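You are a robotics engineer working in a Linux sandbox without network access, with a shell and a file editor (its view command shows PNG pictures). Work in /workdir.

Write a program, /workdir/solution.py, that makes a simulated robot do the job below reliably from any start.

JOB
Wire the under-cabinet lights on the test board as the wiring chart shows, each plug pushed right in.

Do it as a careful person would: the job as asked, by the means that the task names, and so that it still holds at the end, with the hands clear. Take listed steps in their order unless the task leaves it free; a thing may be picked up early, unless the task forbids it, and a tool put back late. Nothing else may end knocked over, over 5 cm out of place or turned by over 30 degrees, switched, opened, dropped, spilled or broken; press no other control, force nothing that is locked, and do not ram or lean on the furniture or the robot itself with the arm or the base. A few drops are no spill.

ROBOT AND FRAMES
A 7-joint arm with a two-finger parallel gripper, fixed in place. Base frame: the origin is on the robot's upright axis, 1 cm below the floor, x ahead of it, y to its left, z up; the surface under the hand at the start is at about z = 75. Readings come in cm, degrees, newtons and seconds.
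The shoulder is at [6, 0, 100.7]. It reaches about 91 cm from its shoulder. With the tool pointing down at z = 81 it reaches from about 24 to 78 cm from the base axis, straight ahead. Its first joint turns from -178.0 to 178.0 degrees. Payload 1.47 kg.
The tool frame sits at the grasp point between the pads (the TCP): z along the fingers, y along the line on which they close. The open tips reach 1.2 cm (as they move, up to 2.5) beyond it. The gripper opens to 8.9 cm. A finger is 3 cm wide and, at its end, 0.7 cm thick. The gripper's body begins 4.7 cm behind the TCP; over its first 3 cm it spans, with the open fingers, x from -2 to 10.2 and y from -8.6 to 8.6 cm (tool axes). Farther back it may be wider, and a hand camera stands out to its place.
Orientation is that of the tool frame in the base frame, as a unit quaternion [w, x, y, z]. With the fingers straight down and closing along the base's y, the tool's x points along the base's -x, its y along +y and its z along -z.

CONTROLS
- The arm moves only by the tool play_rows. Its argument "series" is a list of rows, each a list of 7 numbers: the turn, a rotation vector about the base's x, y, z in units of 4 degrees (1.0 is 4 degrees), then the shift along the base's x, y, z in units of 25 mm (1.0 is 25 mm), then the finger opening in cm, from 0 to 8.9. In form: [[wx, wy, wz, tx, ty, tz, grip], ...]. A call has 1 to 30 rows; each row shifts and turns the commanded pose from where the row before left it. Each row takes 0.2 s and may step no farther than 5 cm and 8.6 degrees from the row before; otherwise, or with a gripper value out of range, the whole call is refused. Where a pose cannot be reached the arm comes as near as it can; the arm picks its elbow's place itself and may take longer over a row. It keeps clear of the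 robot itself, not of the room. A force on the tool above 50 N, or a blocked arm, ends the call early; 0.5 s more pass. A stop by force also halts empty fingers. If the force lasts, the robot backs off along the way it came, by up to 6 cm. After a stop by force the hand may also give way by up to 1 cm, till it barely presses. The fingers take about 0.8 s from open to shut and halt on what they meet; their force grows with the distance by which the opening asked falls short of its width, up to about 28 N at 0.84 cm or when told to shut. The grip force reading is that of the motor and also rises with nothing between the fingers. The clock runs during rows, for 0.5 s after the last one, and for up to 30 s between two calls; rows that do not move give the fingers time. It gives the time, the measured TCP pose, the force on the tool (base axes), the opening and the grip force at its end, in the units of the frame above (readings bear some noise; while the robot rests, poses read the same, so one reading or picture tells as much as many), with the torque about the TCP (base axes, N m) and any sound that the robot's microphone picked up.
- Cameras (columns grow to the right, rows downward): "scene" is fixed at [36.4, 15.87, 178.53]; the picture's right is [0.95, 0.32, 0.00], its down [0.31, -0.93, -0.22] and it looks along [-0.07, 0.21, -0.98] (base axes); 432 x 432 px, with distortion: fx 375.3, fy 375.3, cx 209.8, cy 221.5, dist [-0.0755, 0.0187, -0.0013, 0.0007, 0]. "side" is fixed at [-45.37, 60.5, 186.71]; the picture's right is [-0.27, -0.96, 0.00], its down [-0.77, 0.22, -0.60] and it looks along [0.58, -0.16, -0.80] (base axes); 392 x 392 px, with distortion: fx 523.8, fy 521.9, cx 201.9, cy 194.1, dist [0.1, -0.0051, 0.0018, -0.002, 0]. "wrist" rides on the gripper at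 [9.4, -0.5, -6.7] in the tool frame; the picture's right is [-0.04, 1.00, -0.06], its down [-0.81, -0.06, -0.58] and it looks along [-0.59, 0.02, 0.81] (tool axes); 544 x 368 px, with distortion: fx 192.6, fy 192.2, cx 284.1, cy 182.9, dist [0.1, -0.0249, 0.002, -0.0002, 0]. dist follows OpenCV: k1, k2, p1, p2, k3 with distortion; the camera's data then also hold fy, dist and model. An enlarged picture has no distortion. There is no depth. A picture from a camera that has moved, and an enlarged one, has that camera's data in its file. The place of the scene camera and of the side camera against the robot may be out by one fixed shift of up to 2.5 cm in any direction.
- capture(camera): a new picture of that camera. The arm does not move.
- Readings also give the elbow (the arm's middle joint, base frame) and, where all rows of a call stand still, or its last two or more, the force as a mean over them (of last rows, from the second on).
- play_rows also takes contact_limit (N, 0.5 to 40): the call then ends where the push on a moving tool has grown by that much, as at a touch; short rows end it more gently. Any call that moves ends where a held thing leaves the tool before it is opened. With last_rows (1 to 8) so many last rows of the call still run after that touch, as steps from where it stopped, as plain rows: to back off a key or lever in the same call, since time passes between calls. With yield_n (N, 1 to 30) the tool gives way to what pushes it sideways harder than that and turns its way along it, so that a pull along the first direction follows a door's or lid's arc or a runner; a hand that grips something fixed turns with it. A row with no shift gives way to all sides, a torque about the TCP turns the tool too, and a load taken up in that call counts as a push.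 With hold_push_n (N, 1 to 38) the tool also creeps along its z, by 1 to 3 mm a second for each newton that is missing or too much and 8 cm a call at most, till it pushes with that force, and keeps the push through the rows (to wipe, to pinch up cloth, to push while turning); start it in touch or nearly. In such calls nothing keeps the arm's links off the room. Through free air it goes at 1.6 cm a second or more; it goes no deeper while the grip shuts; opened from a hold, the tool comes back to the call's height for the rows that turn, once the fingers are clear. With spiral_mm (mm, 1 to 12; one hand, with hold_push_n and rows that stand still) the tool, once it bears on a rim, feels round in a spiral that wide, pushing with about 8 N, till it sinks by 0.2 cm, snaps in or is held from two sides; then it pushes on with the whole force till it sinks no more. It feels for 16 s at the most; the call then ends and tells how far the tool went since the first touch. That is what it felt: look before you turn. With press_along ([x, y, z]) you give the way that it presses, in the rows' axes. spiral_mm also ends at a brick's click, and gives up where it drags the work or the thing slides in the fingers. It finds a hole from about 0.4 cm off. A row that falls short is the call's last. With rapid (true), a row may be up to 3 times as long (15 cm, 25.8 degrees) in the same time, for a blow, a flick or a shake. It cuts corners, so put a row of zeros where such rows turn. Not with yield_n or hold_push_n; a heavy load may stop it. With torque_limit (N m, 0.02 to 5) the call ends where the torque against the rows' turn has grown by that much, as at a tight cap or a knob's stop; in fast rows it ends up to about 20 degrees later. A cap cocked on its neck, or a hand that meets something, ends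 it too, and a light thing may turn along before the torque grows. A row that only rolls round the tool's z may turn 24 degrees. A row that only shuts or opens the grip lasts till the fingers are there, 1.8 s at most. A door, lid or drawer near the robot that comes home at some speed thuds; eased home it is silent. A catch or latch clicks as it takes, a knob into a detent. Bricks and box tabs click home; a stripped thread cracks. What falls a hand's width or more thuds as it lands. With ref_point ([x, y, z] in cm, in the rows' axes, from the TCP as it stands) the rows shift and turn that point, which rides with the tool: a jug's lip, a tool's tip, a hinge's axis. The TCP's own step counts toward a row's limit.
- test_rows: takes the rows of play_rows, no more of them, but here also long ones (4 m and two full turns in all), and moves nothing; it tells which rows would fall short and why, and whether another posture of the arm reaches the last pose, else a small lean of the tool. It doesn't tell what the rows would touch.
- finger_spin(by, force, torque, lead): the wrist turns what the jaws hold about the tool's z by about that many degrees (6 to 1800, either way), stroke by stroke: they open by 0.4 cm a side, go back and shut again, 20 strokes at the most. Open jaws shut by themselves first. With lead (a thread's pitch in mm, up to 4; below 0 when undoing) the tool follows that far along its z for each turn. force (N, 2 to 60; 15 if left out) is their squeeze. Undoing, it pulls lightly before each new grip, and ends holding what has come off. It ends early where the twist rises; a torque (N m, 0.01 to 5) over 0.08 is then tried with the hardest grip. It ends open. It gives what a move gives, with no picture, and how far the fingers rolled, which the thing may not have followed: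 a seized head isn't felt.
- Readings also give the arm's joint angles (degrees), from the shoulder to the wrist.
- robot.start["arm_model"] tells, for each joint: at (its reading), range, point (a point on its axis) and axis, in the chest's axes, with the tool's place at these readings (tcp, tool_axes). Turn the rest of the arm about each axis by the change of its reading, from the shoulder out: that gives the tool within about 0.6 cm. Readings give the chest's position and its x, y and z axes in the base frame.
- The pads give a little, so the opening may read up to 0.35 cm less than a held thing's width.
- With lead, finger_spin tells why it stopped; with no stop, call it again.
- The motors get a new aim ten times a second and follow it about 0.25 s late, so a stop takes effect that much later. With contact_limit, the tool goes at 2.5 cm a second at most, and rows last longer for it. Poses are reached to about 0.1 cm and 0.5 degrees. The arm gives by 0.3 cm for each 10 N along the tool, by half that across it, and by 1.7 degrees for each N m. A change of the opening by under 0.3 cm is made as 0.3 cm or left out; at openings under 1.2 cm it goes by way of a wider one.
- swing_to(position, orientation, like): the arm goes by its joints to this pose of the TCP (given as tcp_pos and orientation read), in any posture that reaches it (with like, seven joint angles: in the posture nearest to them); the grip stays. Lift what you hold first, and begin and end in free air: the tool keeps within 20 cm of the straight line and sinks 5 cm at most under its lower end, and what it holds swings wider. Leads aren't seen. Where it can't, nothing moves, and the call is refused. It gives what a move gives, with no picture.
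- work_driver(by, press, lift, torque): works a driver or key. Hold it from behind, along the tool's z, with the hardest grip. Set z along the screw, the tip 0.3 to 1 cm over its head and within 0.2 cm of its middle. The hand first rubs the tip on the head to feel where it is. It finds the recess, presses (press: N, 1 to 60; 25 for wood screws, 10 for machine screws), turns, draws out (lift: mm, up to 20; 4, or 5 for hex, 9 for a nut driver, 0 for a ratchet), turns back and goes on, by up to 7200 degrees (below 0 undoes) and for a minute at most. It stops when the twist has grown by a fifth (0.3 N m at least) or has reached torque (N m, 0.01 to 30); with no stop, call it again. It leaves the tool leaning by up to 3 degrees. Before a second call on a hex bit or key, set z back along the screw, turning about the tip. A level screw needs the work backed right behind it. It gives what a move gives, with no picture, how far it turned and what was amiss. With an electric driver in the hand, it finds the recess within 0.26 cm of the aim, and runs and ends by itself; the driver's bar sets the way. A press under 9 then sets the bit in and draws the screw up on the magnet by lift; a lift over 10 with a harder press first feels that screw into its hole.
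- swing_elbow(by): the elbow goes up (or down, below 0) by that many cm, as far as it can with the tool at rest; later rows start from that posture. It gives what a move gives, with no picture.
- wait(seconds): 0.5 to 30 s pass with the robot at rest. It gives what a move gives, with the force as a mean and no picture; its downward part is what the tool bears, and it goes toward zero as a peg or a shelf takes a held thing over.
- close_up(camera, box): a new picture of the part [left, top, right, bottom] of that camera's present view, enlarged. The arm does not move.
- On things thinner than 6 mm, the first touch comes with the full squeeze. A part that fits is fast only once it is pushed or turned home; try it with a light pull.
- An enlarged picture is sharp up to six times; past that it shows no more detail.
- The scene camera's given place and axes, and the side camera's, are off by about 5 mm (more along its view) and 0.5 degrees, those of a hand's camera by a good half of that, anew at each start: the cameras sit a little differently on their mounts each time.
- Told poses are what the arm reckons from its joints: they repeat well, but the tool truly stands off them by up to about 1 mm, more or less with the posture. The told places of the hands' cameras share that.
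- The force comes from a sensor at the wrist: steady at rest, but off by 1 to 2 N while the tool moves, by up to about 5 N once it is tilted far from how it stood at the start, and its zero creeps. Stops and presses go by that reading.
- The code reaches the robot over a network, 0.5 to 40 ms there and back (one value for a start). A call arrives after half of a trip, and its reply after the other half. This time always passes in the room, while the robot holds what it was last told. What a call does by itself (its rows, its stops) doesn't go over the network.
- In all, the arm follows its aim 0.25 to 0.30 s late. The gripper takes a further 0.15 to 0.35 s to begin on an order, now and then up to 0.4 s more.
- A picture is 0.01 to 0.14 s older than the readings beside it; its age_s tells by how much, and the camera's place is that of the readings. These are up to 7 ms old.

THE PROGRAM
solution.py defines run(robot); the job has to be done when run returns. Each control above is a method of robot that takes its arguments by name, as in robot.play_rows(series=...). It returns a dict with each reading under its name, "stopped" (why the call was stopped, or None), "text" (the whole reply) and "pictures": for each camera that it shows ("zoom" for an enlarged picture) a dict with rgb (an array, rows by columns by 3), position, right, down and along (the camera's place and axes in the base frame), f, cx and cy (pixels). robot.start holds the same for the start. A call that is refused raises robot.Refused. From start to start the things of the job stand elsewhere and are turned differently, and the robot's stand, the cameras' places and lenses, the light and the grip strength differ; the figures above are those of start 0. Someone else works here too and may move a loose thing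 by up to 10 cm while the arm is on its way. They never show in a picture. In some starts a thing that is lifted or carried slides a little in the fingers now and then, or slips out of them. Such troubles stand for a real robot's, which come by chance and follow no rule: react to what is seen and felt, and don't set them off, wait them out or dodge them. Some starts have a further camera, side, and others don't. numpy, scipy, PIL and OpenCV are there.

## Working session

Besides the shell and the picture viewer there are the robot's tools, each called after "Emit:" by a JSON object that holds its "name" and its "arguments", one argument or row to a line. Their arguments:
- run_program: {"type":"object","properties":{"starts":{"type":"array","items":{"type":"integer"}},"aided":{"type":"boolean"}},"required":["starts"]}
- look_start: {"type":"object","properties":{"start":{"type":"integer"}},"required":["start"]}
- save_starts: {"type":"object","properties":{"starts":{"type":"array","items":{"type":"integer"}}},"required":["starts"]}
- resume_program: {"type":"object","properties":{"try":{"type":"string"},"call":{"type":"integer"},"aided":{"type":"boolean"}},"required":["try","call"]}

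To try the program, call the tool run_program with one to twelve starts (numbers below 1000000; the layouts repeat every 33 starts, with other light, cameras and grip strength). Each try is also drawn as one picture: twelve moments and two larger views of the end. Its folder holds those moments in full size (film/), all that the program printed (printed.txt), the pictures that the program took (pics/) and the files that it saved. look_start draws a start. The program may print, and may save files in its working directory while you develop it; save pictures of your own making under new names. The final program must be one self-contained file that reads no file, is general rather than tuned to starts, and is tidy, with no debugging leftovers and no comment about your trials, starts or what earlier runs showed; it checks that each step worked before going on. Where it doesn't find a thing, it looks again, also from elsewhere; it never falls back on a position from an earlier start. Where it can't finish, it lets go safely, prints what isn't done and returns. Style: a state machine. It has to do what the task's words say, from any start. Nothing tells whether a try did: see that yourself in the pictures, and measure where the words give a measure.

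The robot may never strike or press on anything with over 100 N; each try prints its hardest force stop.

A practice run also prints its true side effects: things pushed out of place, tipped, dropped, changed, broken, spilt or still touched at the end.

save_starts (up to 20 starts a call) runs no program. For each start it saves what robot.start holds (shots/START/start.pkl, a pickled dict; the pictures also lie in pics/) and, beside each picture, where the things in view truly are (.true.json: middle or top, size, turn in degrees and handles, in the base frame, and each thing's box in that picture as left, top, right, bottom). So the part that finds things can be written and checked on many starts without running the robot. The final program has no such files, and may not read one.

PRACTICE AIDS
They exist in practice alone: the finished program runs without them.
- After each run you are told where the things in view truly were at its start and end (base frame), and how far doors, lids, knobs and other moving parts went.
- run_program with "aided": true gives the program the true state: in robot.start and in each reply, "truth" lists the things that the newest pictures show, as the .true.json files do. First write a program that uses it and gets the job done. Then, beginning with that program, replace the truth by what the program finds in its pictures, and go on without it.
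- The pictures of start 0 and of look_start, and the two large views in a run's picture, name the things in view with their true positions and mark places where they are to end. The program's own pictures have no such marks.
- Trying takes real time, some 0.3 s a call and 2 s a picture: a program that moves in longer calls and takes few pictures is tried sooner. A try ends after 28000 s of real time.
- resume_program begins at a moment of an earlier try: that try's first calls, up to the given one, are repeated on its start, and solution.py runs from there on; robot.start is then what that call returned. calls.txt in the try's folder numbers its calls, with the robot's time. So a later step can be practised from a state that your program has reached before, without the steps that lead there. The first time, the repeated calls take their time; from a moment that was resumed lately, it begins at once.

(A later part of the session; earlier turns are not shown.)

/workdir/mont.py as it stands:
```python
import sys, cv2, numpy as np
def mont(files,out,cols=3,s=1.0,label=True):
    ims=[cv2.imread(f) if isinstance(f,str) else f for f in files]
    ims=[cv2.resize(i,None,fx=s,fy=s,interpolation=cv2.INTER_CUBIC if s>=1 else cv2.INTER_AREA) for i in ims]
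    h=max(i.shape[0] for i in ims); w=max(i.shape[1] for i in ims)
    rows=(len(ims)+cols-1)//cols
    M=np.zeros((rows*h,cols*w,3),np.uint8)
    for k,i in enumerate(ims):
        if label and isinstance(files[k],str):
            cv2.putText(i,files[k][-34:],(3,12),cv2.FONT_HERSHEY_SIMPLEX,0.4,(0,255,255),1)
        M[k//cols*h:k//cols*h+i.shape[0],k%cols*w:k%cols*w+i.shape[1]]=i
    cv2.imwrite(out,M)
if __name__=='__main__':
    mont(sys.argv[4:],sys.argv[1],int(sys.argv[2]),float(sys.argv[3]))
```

```bash
cd /workdir && python3 mont.py v/a.png 4 1.0 shots/{12..23}/pics/000_scene.png; python3 mont.py v/b.png 4 1.0 shots/{24..32}/pics/000_scene.png shots/{33,66,99}/pics/000_scene.png
python3 - <<'E'
import pickle,glob,numpy as np,json
for s in list(range(42))+[66,99,132,1000,2000,3000]:
    d=pickle.load(open(f'shots/{s}/start.pkl','rb'))
    P=d['pictures']
    t=json.load(open(f'shots/{s}/pics/000_scene.true.json'))['things']
    pl=[x for x in t if 'plug' in x['name']]
    print(s,d['tcp_pos'],d['orientation'],list(P),P['scene']['position'],P['scene']['f'],P['scene']['rgb'].shape[:2],P['wrist']['f'],P['wrist']['rgb'].shape[:2],len(pl),pl[0]['size'],np.median([x['centre'][2] for x in pl]),set(x['name'] for x in t)-{'black lead','white lead','black lead plug','white lead plug'}, d['chest position'])
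E
```

```text
0 [27.73, 24.37, 103.07] [-0.001, 0.0, 1.0, -0.001] ['scene', 'wrist', 'side'] [ 36.4   15.87 178.53] 375.3 (432, 432) 192.6 (368, 544) 10 [1.1, 1.1, 4.2] 75.5 set() [-0.01, -0.0, 100.71]
1 [38.51, 7.08, 110.02] [0.0, 0.0, 1.0, 0.0] ['scene', 'wrist', 'side'] [ 24.52  21.68 177.83] 375.5 (432, 432) 199.0 (368, 544) 10 [1.1, 1.1, 4.3] 74.9 set() [-0.01, 0.01, 100.69]
2 [39.04, 7.45, 107.35] [0.0, 0.001, 1.0, 0.0] ['scene', 'wrist', 'side'] [ 14.5   32.64 177.7 ] 444.2 (432, 432) 190.5 (368, 544) 10 [1.1, 1.1, 4.3] 73.7 set() [0.0, 0.0, 100.69]
3 [42.06, 6.04, 109.51] [0.0, 0.0, 1.0, 0.0] ['scene', 'wrist', 'side'] [ 18.12  28.59 176.48] 374.7 (432, 432) 181.4 (368, 544) 10 [1.1, 1.1, 4.3] 75.3 set() [-0.01, -0.02, 100.7]
4 [41.61, 33.46, 102.28] [0.0, 0.0, 1.0, 0.0] ['scene', 'wrist', 'side'] [  2.53  36.66 175.81] 363.6 (432, 432) 192.6 (368, 544) 10 [1.2, 1.2, 4.5] 74.6 set() [-0.0, 0.01, 100.72]
5 [40.49, 22.42, 106.51] [0.0, 0.001, 1.0, 0.0] ['scene', 'wrist', 'side'] [ 73.7   28.48 173.09] 397.6 (432, 432) 187.3 (368, 544) 10 [1.1, 1.1, 4.2] 74.2 set() [0.01, 0.02, 100.69]
6 [41.26, 4.11, 109.73] [0.0, 0.0, 1.0, 0.0] ['scene', 'wrist', 'side'] [ 72.36   6.55 175.29] 412.4 (432, 432) 199.9 (368, 544) 10 [1.2, 1.2, 4.4] 75.3 set() [-0.02, 0.01, 100.71]
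7 [32.03, 40.8, 102.27] [0.0, 0.0, 1.0, 0.0] ['scene', 'wrist', 'side'] [ 38.32  -1.93 176.36] 436.9 (432, 432) 212.4 (368, 544) 10 [1.2, 1.2, 4.5] 74.8 set() [-0.0, 0.01, 100.69]
8 [15.26, 46.31, 106.38] [0.0, -0.001, 1.0, 0.0] ['scene', 'wrist', 'side'] [ 27.12  10.16 176.85] 439.8 (432, 432) 235.9 (368, 544) 10 [1.2, 1.2, 4.4] 73.6 set() [-0.01, 0.01, 100.71]
9 [38.66, -6.02, 111.45] [0.0, 0.0, 1.0, 0.0] ['scene', 'wrist', 'side'] [ 69.89 -12.34 172.51] 394.7 (432, 432) 203.8 (368, 544) 10 [1.2, 1.2, 4.4] 74.8 set() [0.01, 0.01, 100.71]
10 [36.5, 34.71, 110.13] [0.0, 0.0, 1.0, -0.001] ['scene', 'wrist', 'side'] [ 52.17   0.34 172.63] 439.5 (432, 432) 208.5 (368, 544) 10 [1.2, 1.2, 4.5] 75.0 set() [0.01, -0.0, 100.68]
11 [36.74, 38.76, 110.96] [0.0, -0.001, 1.0, 0.0] ['scene', 'wrist', 'side'] [ 42.56  47.91 178.14] 392.3 (432, 432) 216.8 (368, 544) 10 [1.1, 1.1, 4.2] 75.4 set() [-0.0, -0.02, 100.7]
12 [43.37, 31.14, 105.56] [0.0, 0.0, 1.0, 0.0] ['scene', 'wrist', 'side'] [  6.13  43.86 174.47] 380.7 (432, 432) 229.5 (368, 544) 10 [1.1, 1.1, 4.3] 74.7 set() [-0.01, 0.0, 100.7]
13 [16.45, 49.14, 103.6] [0.0, 0.001, 1.0, -0.001] ['scene', 'wrist', 'side'] [ 50.17  61.16 208.6 ] 531.1 (432, 432) 208.4 (368, 544) 10 [1.1, 1.1, 4.3] 73.6 set() [0.0, 0.0, 100.7]
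14 [21.22, 33.46, 103.5] [0.001, -0.002, 1.0, 0.0] ['scene', 'wrist', 'side'] [ 14.2   -2.32 207.51] 495.3 (432, 432) 168.7 (368, 544) 10 [1.1, 1.1, 4.3] 73.8 set() [-0.0, 0.0, 100.71]
15 [39.91, 2.01, 108.52] [0.0, 0.0, 1.0, 0.0] ['scene', 'wrist', 'side'] [  0.26  29.22 171.83] 387.0 (432, 432) 194.0 (368, 544) 10 [1.1, 1.1, 4.2] 74.8 set() [0.02, 0.01, 100.69]
16 [17.09, 37.74, 106.1] [0.0, -0.001, 1.0, 0.0] ['scene', 'wrist', 'side'] [  9.13  37.96 175.29] 382.5 (432, 432) 206.6 (368, 544) 10 [1.2, 1.2, 4.4] 74.5 set() [0.0, 0.02, 100.7]
17 [38.98, -0.48, 105.35] [0.001, 0.0, 1.0, -0.001] ['scene', 'wrist', 'side'] [ 38.11  12.31 176.27] 399.7 (432, 432) 189.1 (368, 544) 10 [1.2, 1.2, 4.4] 73.8 set() [-0.0, 0.0, 100.7]
18 [39.11, 23.01, 109.92] [0.0, -0.001, 1.0, 0.0] ['scene', 'wrist', 'side'] [  1.41  44.73 177.25] 398.0 (432, 432) 194.9 (368, 544) 10 [1.2, 1.2, 4.4] 74.7 set() [-0.01, 0.0, 100.7]
19 [21.95, 40.67, 101.59] [0.0, 0.0, 1.0, 0.0] ['scene', 'wrist', 'side'] [ 36.66  46.57 179.33] 449.3 (432, 432) 211.9 (368, 544) 10 [1.2, 1.2, 4.5] 74.2 set() [-0.01, 0.0, 100.71]
20 [3.53, 46.16, 105.59] [-0.001, 0.0, 1.0, 0.0] ['scene', 'wrist', 'side'] [ 25.43  13.36 175.49] 429.6 (432, 432) 210.1 (368, 544) 10 [1.2, 1.2, 4.5] 73.7 set() [-0.0, 0.01, 100.69]
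21 [45.25, 12.49, 104.75] [0.0, -0.001, 1.0, 0.0] ['scene', 'wrist', 'side'] [ 26.79 -32.7  172.2 ] 381.9 (432, 432) 166.3 (368, 544) 10 [1.1, 1.1, 4.3] 73.8 set() [-0.01, -0.0, 100.69]
22 [38.66, 36.8, 108.05] [0.0, 0.0, 1.0, 0.0] ['scene', 'wrist', 'side'] [ 56.6   44.46 210.45] 520.6 (432, 432) 195.3 (368, 544) 10 [1.1, 1.1, 4.3] 74.3 set() [-0.0, -0.0, 100.7]
23 [26.76, 39.66, 104.01] [0.0, 0.0, 1.0, 0.0] ['scene', 'wrist', 'side'] [ 43.78  59.99 175.09] 414.4 (432, 432) 210.0 (368, 544) 10 [1.2, 1.2, 4.5] 75.2 set() [0.01, -0.0, 100.71]
24 [37.55, 11.11, 112.0] [0.0, 0.0, 1.0, 0.0] ['scene', 'wrist', 'side'] [  9.85  23.01 177.07] 371.5 (432, 432) 191.7 (368, 544) 10 [1.2, 1.2, 4.4] 75.1 set() [-0.02, 0.01, 100.69]
25 [29.4, 38.82, 108.7] [0.0, 0.0, 1.0, 0.0] ['scene', 'wrist', 'side'] [ 39.21  13.28 177.62] 356.9 (432, 432) 206.0 (368, 544) 10 [1.2, 1.2, 4.4] 75.3 set() [0.01, 0.01, 100.7]
26 [38.1, 13.38, 108.16] [0.0, 0.0, 1.0, 0.0] ['scene', 'wrist', 'side'] [  8.38  34.29 171.06] 377.4 (432, 432) 187.4 (368, 544) 10 [1.2, 1.2, 4.5] 74.0 set() [0.01, 0.0, 100.7]
27 [38.91, 8.43, 106.22] [0.0, 0.0, 1.0, -0.001] ['scene', 'wrist', 'side'] [  6.17  39.89 174.17] 397.5 (432, 432) 175.0 (368, 544) 10 [1.1, 1.1, 4.2] 74.8 set() [0.01, -0.0, 100.7]
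28 [13.88, 48.82, 112.33] [0.0, 0.0, 1.0, -0.001] ['scene', 'wrist', 'side'] [ 30.51  13.12 177.32] 444.5 (432, 432) 207.7 (368, 544) 10 [1.2, 1.2, 4.4] 75.6 set() [0.01, 0.0, 100.7]
29 [43.67, 30.76, 102.9] [0.0, 0.0, 1.0, 0.001] ['scene', 'wrist', 'side'] [  5.52  39.18 176.34] 381.1 (432, 432) 203.1 (368, 544) 10 [1.2, 1.2, 4.4] 74.5 set() [0.0, 0.01, 100.71]
30 [24.43, 31.19, 101.33] [0.001, 0.0, 1.0, 0.001] ['scene', 'wrist', 'side'] [  3.9   47.39 174.21] 400.1 (432, 432) 197.0 (368, 544) 10 [1.1, 1.1, 4.2] 74.2 set() [0.01, 0.0, 100.7]
31 [41.4, 33.73, 103.58] [0.0, 0.0, 1.0, 0.0] ['scene', 'wrist', 'side'] [ 45.96  59.87 211.14] 518.3 (432, 432) 207.0 (368, 544) 10 [1.1, 1.1, 4.3] 74.7 set() [0.01, -0.02, 100.69]
32 [47.26, 0.07, 104.58] [0.0, 0.001, 1.0, 0.0] ['scene', 'wrist', 'side'] [  3.35   6.   172.51] 403.9 (432, 432) 192.3 (368, 544) 10 [1.2, 1.2, 4.4] 73.7 set() [0.0, -0.0, 100.69]
33 [49.68, 6.04, 103.22] [0.0, 0.0, 1.0, -0.002] ['scene', 'wrist', 'side'] [ 24.11  21.82 179.68] 385.6 (432, 432) 182.3 (368, 544) 10 [1.1, 1.1, 4.2] 75.5 set() [0.0, 0.0, 100.69]
34 [6.06, 36.27, 103.79] [0.0, 0.0, 1.0, 0.0] ['scene', 'wrist', 'side'] [ -0.27  43.61 175.16] 410.3 (432, 432) 170.1 (368, 544) 10 [1.1, 1.1, 4.3] 74.9 set() [0.0, 0.01, 100.7]
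35 [24.82, 32.13, 106.23] [0.0, 0.001, 1.0, 0.0] ['scene', 'wrist', 'side'] [ 23.37  18.86 176.11] 368.8 (432, 432) 193.1 (368, 544) 10 [1.1, 1.1, 4.3] 73.7 set() [-0.0, 0.0, 100.7]
36 [34.08, 36.52, 102.58] [0.0, 0.0, 1.0, 0.0] ['scene', 'wrist', 'side'] [ 38.32 -15.17 205.24] 484.6 (432, 432) 180.8 (368, 544) 10 [1.1, 1.1, 4.3] 75.3 set() [0.01, 0.01, 100.69]
37 [-7.92, 48.04, 109.27] [0.001, 0.0, 1.0, -0.001] ['scene', 'wrist', 'side'] [ 26.47   2.81 173.13] 424.8 (432, 432) 195.8 (368, 544) 10 [1.2, 1.2, 4.5] 74.6 set() [0.0, 0.01, 100.7]
38 [34.62, 12.87, 102.97] [0.0, 0.0, 1.0, 0.0] ['scene', 'wrist', 'side'] [ 39.07   0.3  175.96] 407.1 (432, 432) 222.1 (368, 544) 10 [1.1, 1.1, 4.2] 74.2 set() [-0.0, -0.02, 100.69]
39 [44.07, 21.77, 108.03] [0.001, 0.0, 1.0, 0.001] ['scene', 'wrist', 'side'] [ 50.03   3.16 215.7 ] 524.8 (432, 432) 217.8 (368, 544) 10 [1.2, 1.2, 4.4] 75.3 set() [0.01, 0.0, 100.71]
40 [21.58, 37.21, 108.97] [0.0, 0.0, 1.0, 0.0] ['scene', 'wrist', 'side'] [ 35.5  -10.64 173.1 ] 451.1 (432, 432) 205.4 (368, 544) 10 [1.2, 1.2, 4.5] 74.8 set() [-0.0, 0.0, 100.71]
41 [42.44, 32.46, 106.18] [0.0, 0.0, 1.0, 0.0] ['scene', 'wrist', 'side'] [ 52.14  59.59 208.09] 518.4 (432, 432) 190.3 (368, 544) 10 [1.2, 1.2, 4.4] 73.6 set() [0.0, 0.0, 100.7]
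66 [29.07, 26.61, 103.71] [0.0, 0.0, 1.0, 0.0] ['scene', 'wrist', 'side'] [ -1.46  46.5  174.76] 413.3 (432, 432) 166.2 (368, 544) 10 [1.1, 1.1, 4.2] 75.5 set() [-0.02, 0.01, 100.69]
99 [21.39, 45.29, 110.02] [0.0, 0.0, 1.0, 0.0] ['scene', 'wrist', 'side'] [ 31.75  47.11 181.46] 369.4 (432, 432) 210.1 (368, 544) 10 [1.1, 1.1, 4.2] 75.5 set() [0.02, -0.01, 100.71]
132 [16.06, 45.27, 109.23] [0.0, 0.001, 1.0, 0.0] ['scene', 'wrist', 'side'] [ 23.38  -1.88 209.36] 491.8 (432, 432) 189.4 (368, 544) 10 [1.1, 1.1, 4.2] 75.5 set() [-0.0, -0.0, 100.71]
1000 [22.82, 46.29, 107.61] [0.001, -0.001, 1.0, 0.001] ['scene', 'wrist', 'side'] [ 31.64  17.23 177.52] 377.0 (432, 432) 197.7 (368, 544) 10 [1.2, 1.2, 4.5] 75.0 set() [0.01, -0.02, 100.7]
2000 [28.6, 30.83, 101.47] [0.0, 0.0, 1.0, 0.0] ['scene', 'wrist', 'side'] [ 16.17   4.96 208.53] 525.8 (432, 432) 210.7 (368, 544) 10 [1.2, 1.2, 4.5] 73.7 set() [-0.0, 0.01, 100.69]
3000 [13.57, 40.48, 108.52] [0.0, 0.0, 1.0, 0.0] ['scene', 'wrist', 'side'] [ 35.77  16.36 177.38] 408.7 (432, 432) 208.5 (368, 544) 10 [1.1, 1.1, 4.2] 74.2 set() [-0.01, -0.01, 100.71]
```

View /workdir/v/a.png

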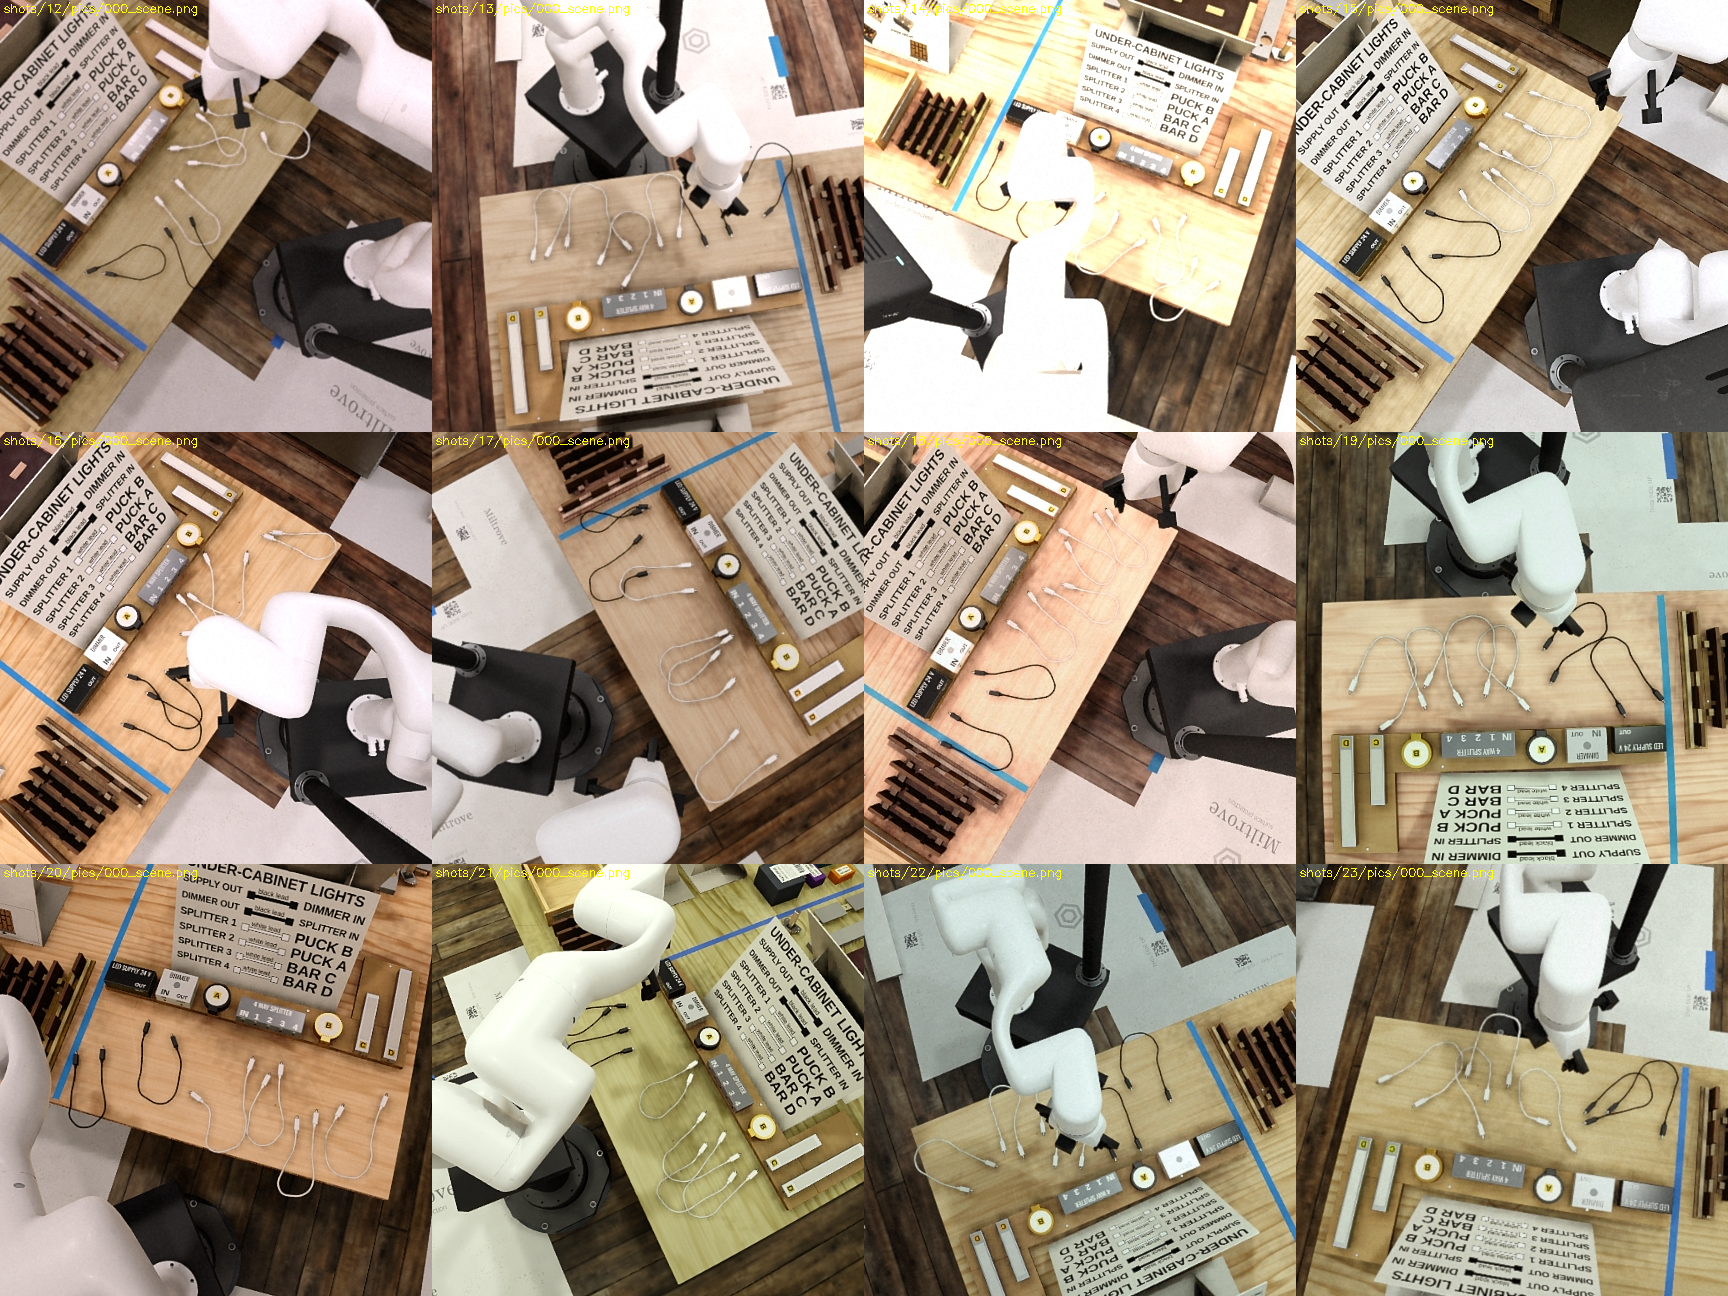

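View /workdir/v/b.png

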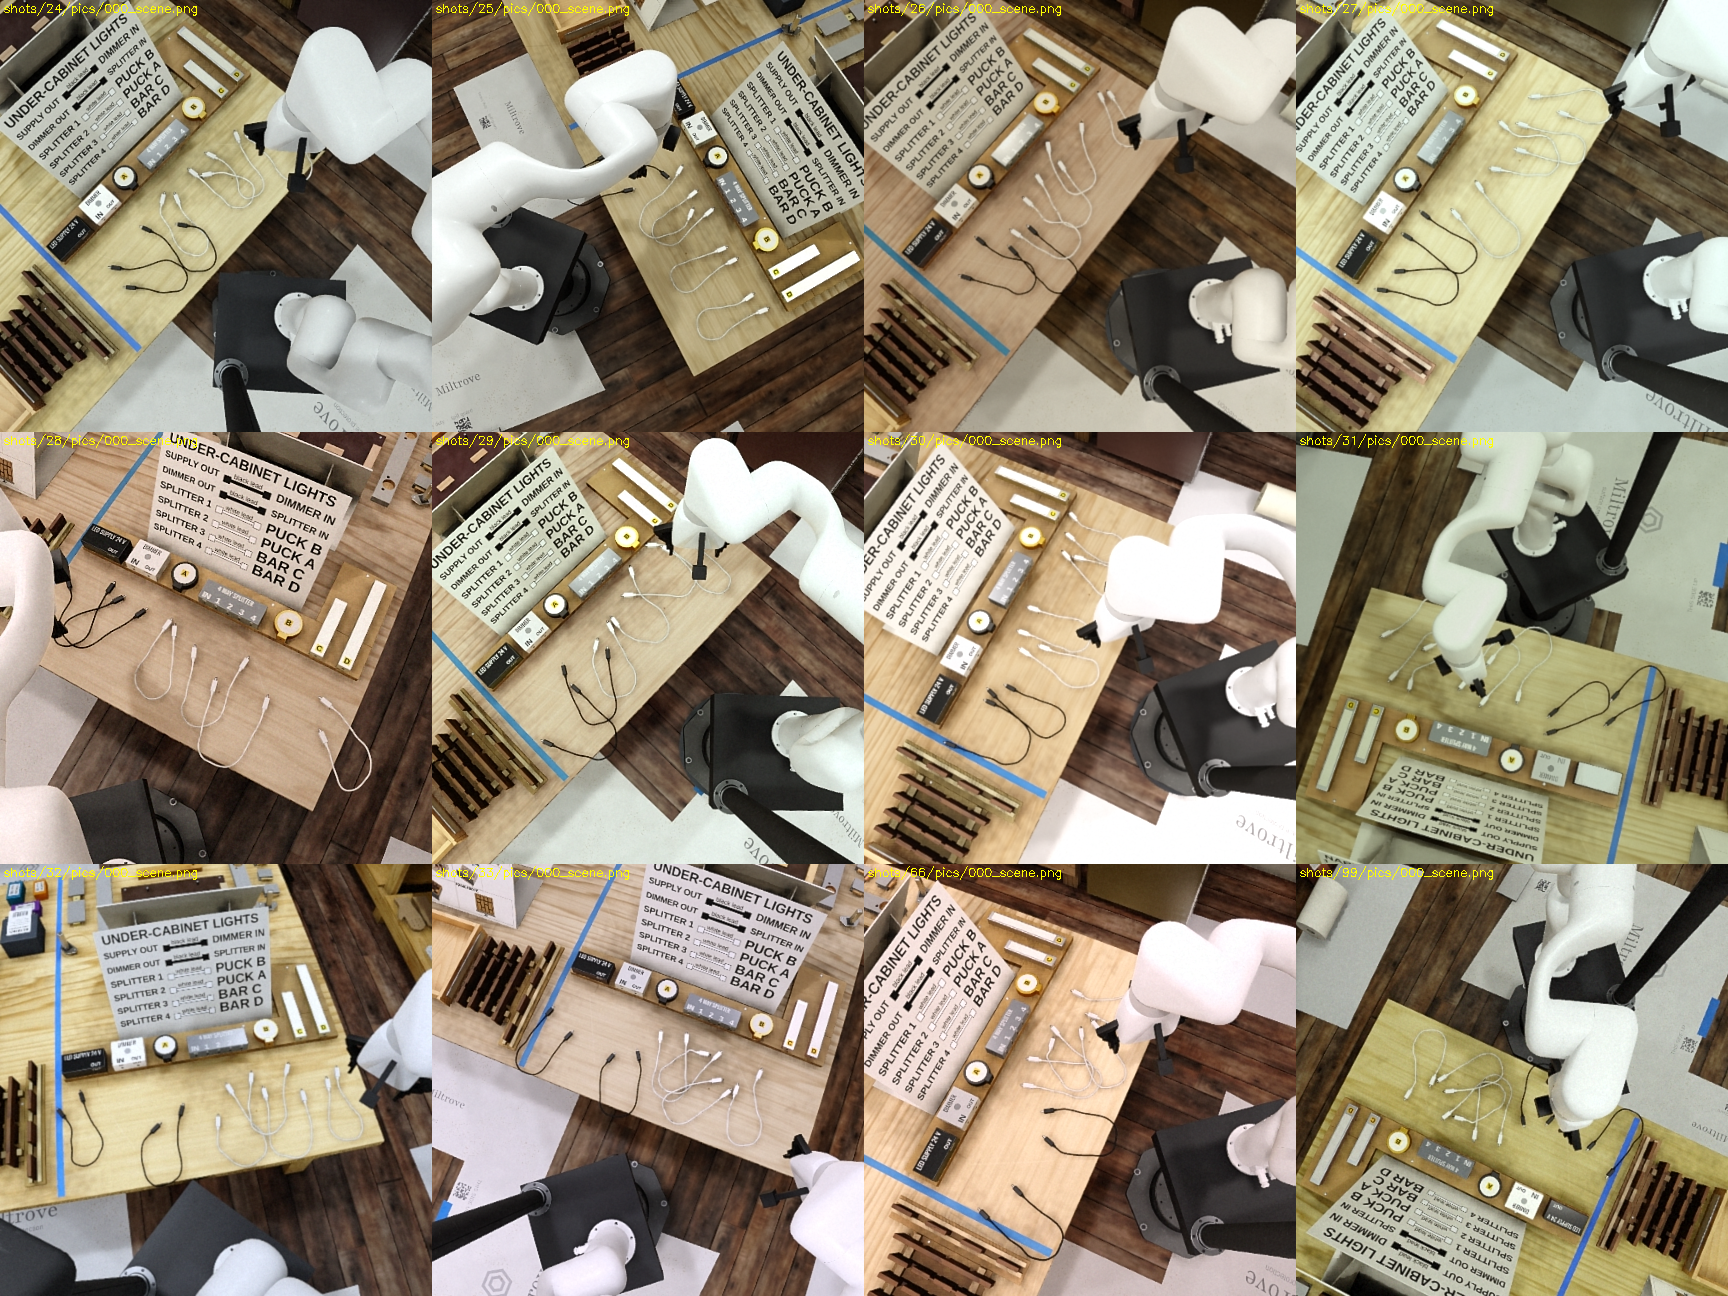

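```bash
cd /workdir && cat > base.py <<'E'
import numpy as np, cv2, pickle, time
from scipy.spatial.transform import Rotation as Rot

class Cam:
    def __init__(s, p):
        s.rgb = np.asarray(p['rgb']); s.pos = np.array(p['position'], float)
        R = np.array([p['right'], p['down'], p['along']], float)
        u, _, vt = np.linalg.svd(R); s.R = u @ vt
        s.K = np.array([[p['f'], 0, p['cx']], [0, p.get('fy', p['f']), p['cy']], [0, 0, 1.]])
        s.dist = np.array(p.get('dist', np.zeros(5)), float)
    def project(s, P):
        P = np.asarray(P, float); q = (P - s.pos) @ s.R.T
        z = np.maximum(q[..., 2], 1e-3)
        x, y = q[..., 0] / z, q[..., 1] / z
        k1, k2, p1, p2, k3 = s.dist; r2 = x * x + y * y
        rr = np.minimum(r2, 3.0)
        g = 1 + k1 * rr + k2 * rr * rr + k3 * rr ** 3
        xd = x * g + 2 * p1 * x * y + p2 * (r2 + 2 * x * x); yd = y * g + p1 * (r2 + 2 * y * y) + 2 * p2 * x * y
        return np.stack([s.K[0, 0] * xd + s.K[0, 2], s.K[1, 1] * yd + s.K[1, 2]], -1)
    def ray(s, px):
        px = np.asarray(px, float)
        n = cv2.undistortPointsIter(px.reshape(-1, 1, 2), s.K, s.dist, None, None, (3, 40, 1e-8)).reshape(-1, 2)
        d = np.c_[n, np.ones(len(n))] @ s.R
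        return (d / np.linalg.norm(d, axis=1, keepdims=True)).reshape(px.shape[:-1] + (3,))
    def on_z(s, px, z):
        d = s.ray(px); return s.pos + d * ((z - s.pos[2]) / d[..., 2])[..., None]

def quat2R(q): return Rot.from_quat([q[1], q[2], q[3], q[0]]).as_matrix()
def down(yaw, pitch=0.0):
    """tool down, its -x pointing along yaw; pitch>0 leans the fingers forward"""
    a = np.radians(yaw); f = np.array([np.cos(a), np.sin(a), 0]); z = np.array([0, 0, -1.])
    p = np.radians(pitch)
    z2 = z * np.cos(p) + f * np.sin(p); x2 = -(f * np.cos(p) - z * np.sin(p))
    return np.c_[x2, np.cross(z2, x2), z2]

class Arm:
    def __init__(s, robot):
        s.r = robot; s.last = robot.start; s.grip = min(8.9, robot.start['finger_gap'])
    @property
    def p(s): return np.array(s.last['tcp_pos'], float)
    @property
    def R(s): return quat2R(s.last['orientation'])
    def move(s, p=None, R=None, grip=None, step=3.0, still=0, **kw):
        p = s.p if p is None else np.array(p, float); R = s.R if R is None else R
        if grip is not None: s.grip = grip
        d = p - s.p; w = np.degrees(Rot.from_matrix(R @ s.R.T).as_rotvec())
        n = int(max(1, np.ceil(np.linalg.norm(d) / step), np.ceil(np.linalg.norm(w) / 8)))
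        rows = [[*map(float, w / n / 4), *map(float, d / n / 2.5), float(s.grip)]] * n + [[0] * 6 + [float(s.grip)]] * still
        for i in range(0, len(rows), 30):
            s.last = s.r.play_rows(series=rows[i:i + 30], **kw)
            if s.last['stopped']: break
        return s.last
E
python3 - <<'E'
import sys; sys.path.insert(0,'/workdir')
from base import *
d=pickle.load(open('/workdir/shots/0/start.pkl','rb'))
c=Cam(d['pictures']['scene'])
A=c.on_z(np.array([399,210])/1.4,78.5);B=c.on_z(np.array([482,327])/1.4,78.5)
print(A,B,np.linalg.norm(B-A),np.degrees(np.arctan2(*(B-A)[1::-1])))
E
cat base.py > solution.py; cat >> solution.py <<'E'

def run(robot):
    arm = Arm(robot)
    c=Cam(robot.start['pictures']['scene'])
    A=c.on_z(np.array([399,210])/1.4,78.5);B=c.on_z(np.array([482,327])/1.4,78.5)
    u=(B-A)/np.linalg.norm(B-A); v=np.array([-u[1],u[0],0]); yaw=np.degrees(np.arctan2(v[1],v[0]))
    out=[]
    def shot(cam,box=None):
        t=time.time()
        r=robot.capture(camera=cam) if box is None else robot.close_up(camera=cam,box=box)
        for k,p in r['pictures'].items():
            out.append(p); print(len(out)-1,k,p['rgb'].shape,{a:b for a,b in p.items() if a!='rgb'},time.time()-t)
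        return r
    first=True
    for s in [-16,0,12,24,36]:
        p=A+u*s-v*8; p[2]=84
        t=time.time()
        r=arm.move(p,down(yaw),grip=8.9 if s!=24 else 1.2)
        print(r['text'],list(r),list(r['pictures']),p,time.time()-t)
        r=shot('wrist')
        if first: print(r['text'])
        r=shot('wrist',[180,100,380,300])
        if first: print(r['text'])
        first=False
    shot('wrist',[240,150,330,211])
    shot('scene')
    shot('scene',[200,150,344,294])
    shot('scene',[230,180,302,252])
    pickle.dump(out,open('out.pkl','wb'))
E
```

```text
[43.15514305 63.62421979 78.5       ] [65.33396173 45.3370548  78.5       ] 28.745789284649188 -39.50670220887119
```

Emit:
{"name": "run_program", "arguments": {
  "starts": [0],
  "aided": true
}}

```text
start 0: the program ran to its end; ended at 13 s after 19 calls; force stops 0; side effects: none; picture: runs/004_start0/film.png
truly, at the start (base frame, cm): black lead middle [0.3, 55.9, 75.2]; black lead plug middle [7.2, 66.1, 75.5], turned -57.0 degrees; black lead plug middle [10.6, 57.4, 75.5], turned -59.0 degrees; black lead middle [19.5, 37.6, 75.2]; black lead plug middle [20.2, 47.6, 75.5], turned -56.0 degrees; black lead plug middle [27.6, 46.0, 75.5], turned -6.0 degrees; white lead middle [34.4, 38.0, 75.3]; white lead plug middle [35.3, 49.5, 75.5], turned -23.0 degrees; white lead plug middle [41.9, 46.6, 75.6], turned -22.0 degrees; white lead middle [37.6, 37.7, 75.4]; white lead plug middle [45.2, 40.9, 75.7], turned -117.0 degrees; white lead plug middle [48.5, 39.3, 75.5], turned -65.0 degrees; white lead middle [36.5, 29.2, 75.5]; white lead plug middle [46.1, 32.7, 75.6], turned -100.0 degrees; white lead plug middle [47.5, 28.6, 75.5], turned -70.0 degrees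; white lead middle [50.0, 20.2, 75.2]
truly, at the end (base frame, cm): black lead middle [0.3, 55.9, 75.2]; black lead plug middle [7.2, 66.1, 75.5], turned -57.0 degrees; black lead plug middle [10.6, 57.4, 75.5], turned -59.0 degrees; black lead middle [19.5, 37.6, 75.2]; black lead plug middle [20.2, 47.6, 75.5], turned -56.0 degrees; black lead plug middle [27.6, 46.0, 75.5], turned -6.0 degrees; white lead middle [34.4, 38.0, 75.3]; white lead plug middle [35.3, 49.5, 75.5], turned -23.0 degrees; white lead plug middle [41.9, 46.6, 75.6], turned -22.0 degrees; white lead middle [37.6, 37.7, 75.4]; white lead plug middle [45.2, 40.9, 75.7], turned -117.0 degrees; white lead plug middle [48.5, 39.3, 75.5], turned -65.0 degrees; white lead middle [36.5, 29.2, 75.5]; white lead plug middle [46.1, 32.7, 75.6], turned -100.0 degrees; white lead plug middle [47.5, 28.6, 75.5], turned -70.0 degrees; white lead middle [50.0, 20.2, 75.2]
2, -0.421, 0.907, -0.001]
wrist_force: [-0.3, -0.6, -0.3]
wrist_torque: [0.07, -0.05, 0.0]
finger_gap: 8.84
finger_force: 0.0
joint angles: [0.1, 87.4, 101.2, 54.4, -94.7, 100.4, -175.5]
elbow: [35.19, 5.19, 103.0]
joints allow a turn about the tool's z of: [350.0, 0.0]
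chest position: [-0.01, -0.01, 100.71]
chest axes: [[1.0, -0.0002, 0.0], [0.0002, 1.0, 0.0001], [0.0, -0.0001, 1.0]] ['stopped', 'text', 'time', 'tcp_pos', 'orientation', 'wrist_force', 'wrist_torque', 'finger_gap', 'finger_force', 'joint angles', 'elbow', "joints allow a turn about the tool's z of", 'chest position', 'chest axes', 'truth', 'pictures'] [] [65.84160144 34.54975323 84.        ] 1.4279978275299072
8 wrist (368, 544, 3) {'position': array([59.83, 26.94, 90.63]), 'right': array([-0.7386,  0.6722,  0.0507]), 'down': array([0.5669, 0.5787, 0.5862]), 'along': array([ 0.3648,  0.4617, -0.8086]), 'f': 192.6, 'cx': 284.1, 'cy': 182.9, 'fy': 192.2, 'dist': array([ 0.1   , -0.0249,  0.002 , -0.0002,  0.    ]), 'model': 'radial', 'age_s': 0.066} 0.6538171768188477
9 zoom (371, 544, 3) {'position': array([59.84, 26.93, 90.63]), 'right': array([-0.7384,  0.6724,  0.0507]), 'down': array([0.5671, 0.5785, 0.5862]), 'along': array([ 0.3649,  0.4616, -0.8086]), 'f': 366.2, 'cx': 279.2, 'cy': 155.6, 'age_s': 0.086} 0.3206498622894287
10 zoom (371, 544, 3) {'position': array([59.84, 26.92, 90.63]), 'right': array([-0.7383,  0.6725,  0.0507]), 'down': array([0.5672, 0.5785, 0.5862]), 'along': array([ 0.365 ,  0.4616, -0.8086]), 'f': 1169.7, 'cx': 266.5, 'cy': 200.0, 'age_s': 0.096} 0.3309452533721924
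11 scene (432, 432, 3) {'position': array([ 36.4 ,  15.87, 178.53]), 'right': array([0.9485, 0.3169, 0.    ]), 'down': array([ 0.3094, -0.926 , -0.2165]), 'along': array([-0.0686,  0.2053, -0.9763]), 'f': 375.3, 'cx': 209.8, 'cy': 221.5, 'fy': 375.3, 'dist': array([-0.0755,  0.0187, -0.0013,  0.0007,  0.    ]), 'model': 'radial', 'age_s': 0.073} 0.3716282844543457
12 zoom (432, 432, 3) {'position': array([ 36.4 ,  15.87, 178.53]), 'right': array([0.9485, 0.3169, 0.    ]), 'down': array([ 0.3094, -0.926 , -0.2165]), 'along': array([-0.0686,  0.2053, -0.9763]), 'f': 1112.7, 'cx': 29.1, 'cy': 214.1, 'age_s': 0.093} 0.3106858730316162
13 zoom (432, 432, 3) {'position': array([ 36.4 ,  15.87, 178.53]), 'right': array([0.9485, 0.3169, 0.    ]), 'down': array([ 0.3094, -0.926 , -0.2165]), 'along': array([-0.0686,  0.2053, -0.9763]), 'f': 2238.8, 'cx': -120.8, 'cy': 248.8, 'age_s': 0.069} 0.3001973628997803
```

```bash
cd /workdir && ls runs runs/004_start0 runs/004_start0/pics; grep -v "^chest\|^[0-9]* \(wrist\|zoom\|scene\)" runs/004_start0/printed.txt | cut -c1-200 | head -70; cat runs/004_start0/calls.txt | cut -c1-200 | head -8; python3 mont.py v/a.png 3 1.0 $(ls runs/004_start0/pics/*.png | tail -14 | head -12)
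```

```text
runs:
004_start0

runs/004_start0:
calls.txt
film
film.png
out.pkl
pics
printed.txt
solution.py

runs/004_start0/pics:
000_scene.json
000_scene.png
000_side.json
000_side.png
000_wrist.json
000_wrist.png
002_wrist.json
002_wrist.png
003_zoom.json
003_zoom.png
006_wrist.json
006_wrist.png
007_zoom.json
007_zoom.png
009_wrist.json
009_wrist.png
010_zoom.json
010_zoom.png
012_wrist.json
012_wrist.png
013_zoom.json
013_zoom.png
016_wrist.json
016_wrist.png
017_zoom.json
017_zoom.png
018_zoom.json
018_zoom.png
019_scene.json
019_scene.png
020_zoom.json
020_zoom.png
021_zoom.json
021_zoom.png
time: 4.1
tcp_pos: [25.59, 67.63, 84.02]
orientation: [-0.001, -0.427, 0.904, 0.0]
wrist_force: [-0.1, 0.1, 0.3]
wrist_torque: [0.0, -0.01, 0.0]
finger_gap: 8.87
finger_force: 0.0
joint angles: [68.3, 59.6, 12.6, 47.7, -11.3, 73.7, -152.5]
elbow: [15.2, 26.29, 111.1]
joints allow a turn about the tool's z of: [340.0, -30.0]
taken
1.90 times; it has an f, cx and cy of its own
time: 6.7
tcp_pos: [38.03, 57.46, 84.04]
orientation: [0.0, -0.427, 0.904, 0.0]
wrist_force: [0.0, -0.1, -0.2]
wrist_torque: [0.0, 0.01, 0.0]
finger_gap: 8.87
finger_force: 0.0
joint angles: [51.8, 45.4, 13.7, 73.1, -10.9, 62.8, -164.0]
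elbow: [20.21, 20.0, 117.6]
joints allow a turn about the tool's z of: [360.0, -20.0]
time: 8.4
tcp_pos: [47.35, 49.76, 84.05]
orientation: [0.0, -0.427, 0.904, 0.0]
wrist_force: [-0.1, 0.1, 0.1]
wrist_torque: [-0.02, -0.02, 0.0]
finger_gap: 8.87
finger_force: 0.0
joint angles: [42.2, 42.7, 11.6, 77.5, -9.0, 60.8, -175.3]
elbow: [22.81, 16.59, 118.79]
joints allow a turn about the tool's z of: [360.0, 0.0]
time: 9.9
tcp_pos: [56.68, 42.19, 83.98]
orientation: [0.002, -0.427, 0.904, 0.0]
wrist_force: [0.3, -0.2, -0.2]
wrist_torque: [0.01, 0.03, 0.01]
finger_gap: 1.21
finger_force: 0.1
joint angles: [16.5, 50.8, 36.9, 72.0, -30.6, 66.6, -175.5]
elbow: [29.4, 10.22, 116.0]
joints allow a turn about the tool's z of: [360.0, 0.0]
time: 13.0
tcp_pos: [65.74, 34.35, 84.11]
orientation: [0.002, -0.421, 0.907, -0.001]
wrist_force: [-0.3, -0.6, -0.3]
wrist_torque: [0.07, -0.05, 0.0]
finger_gap: 8.84
finger_force: 0.0
joint angles: [0.1, 87.4, 101.2, 54.4, -94.7, 100.4, -175.5]
elbow: [35.19, 5.19, 103.0]
joints allow a turn about the tool's z of: [350.0, 0.0]
1 4.1 s play_rows
2 4.1 s capture
3 4.2 s close_up
4 6.7 s play_rows
5 6.7 s capture
6 6.7 s close_up
7 8.4 s play_rows
8 8.4 s capture
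```

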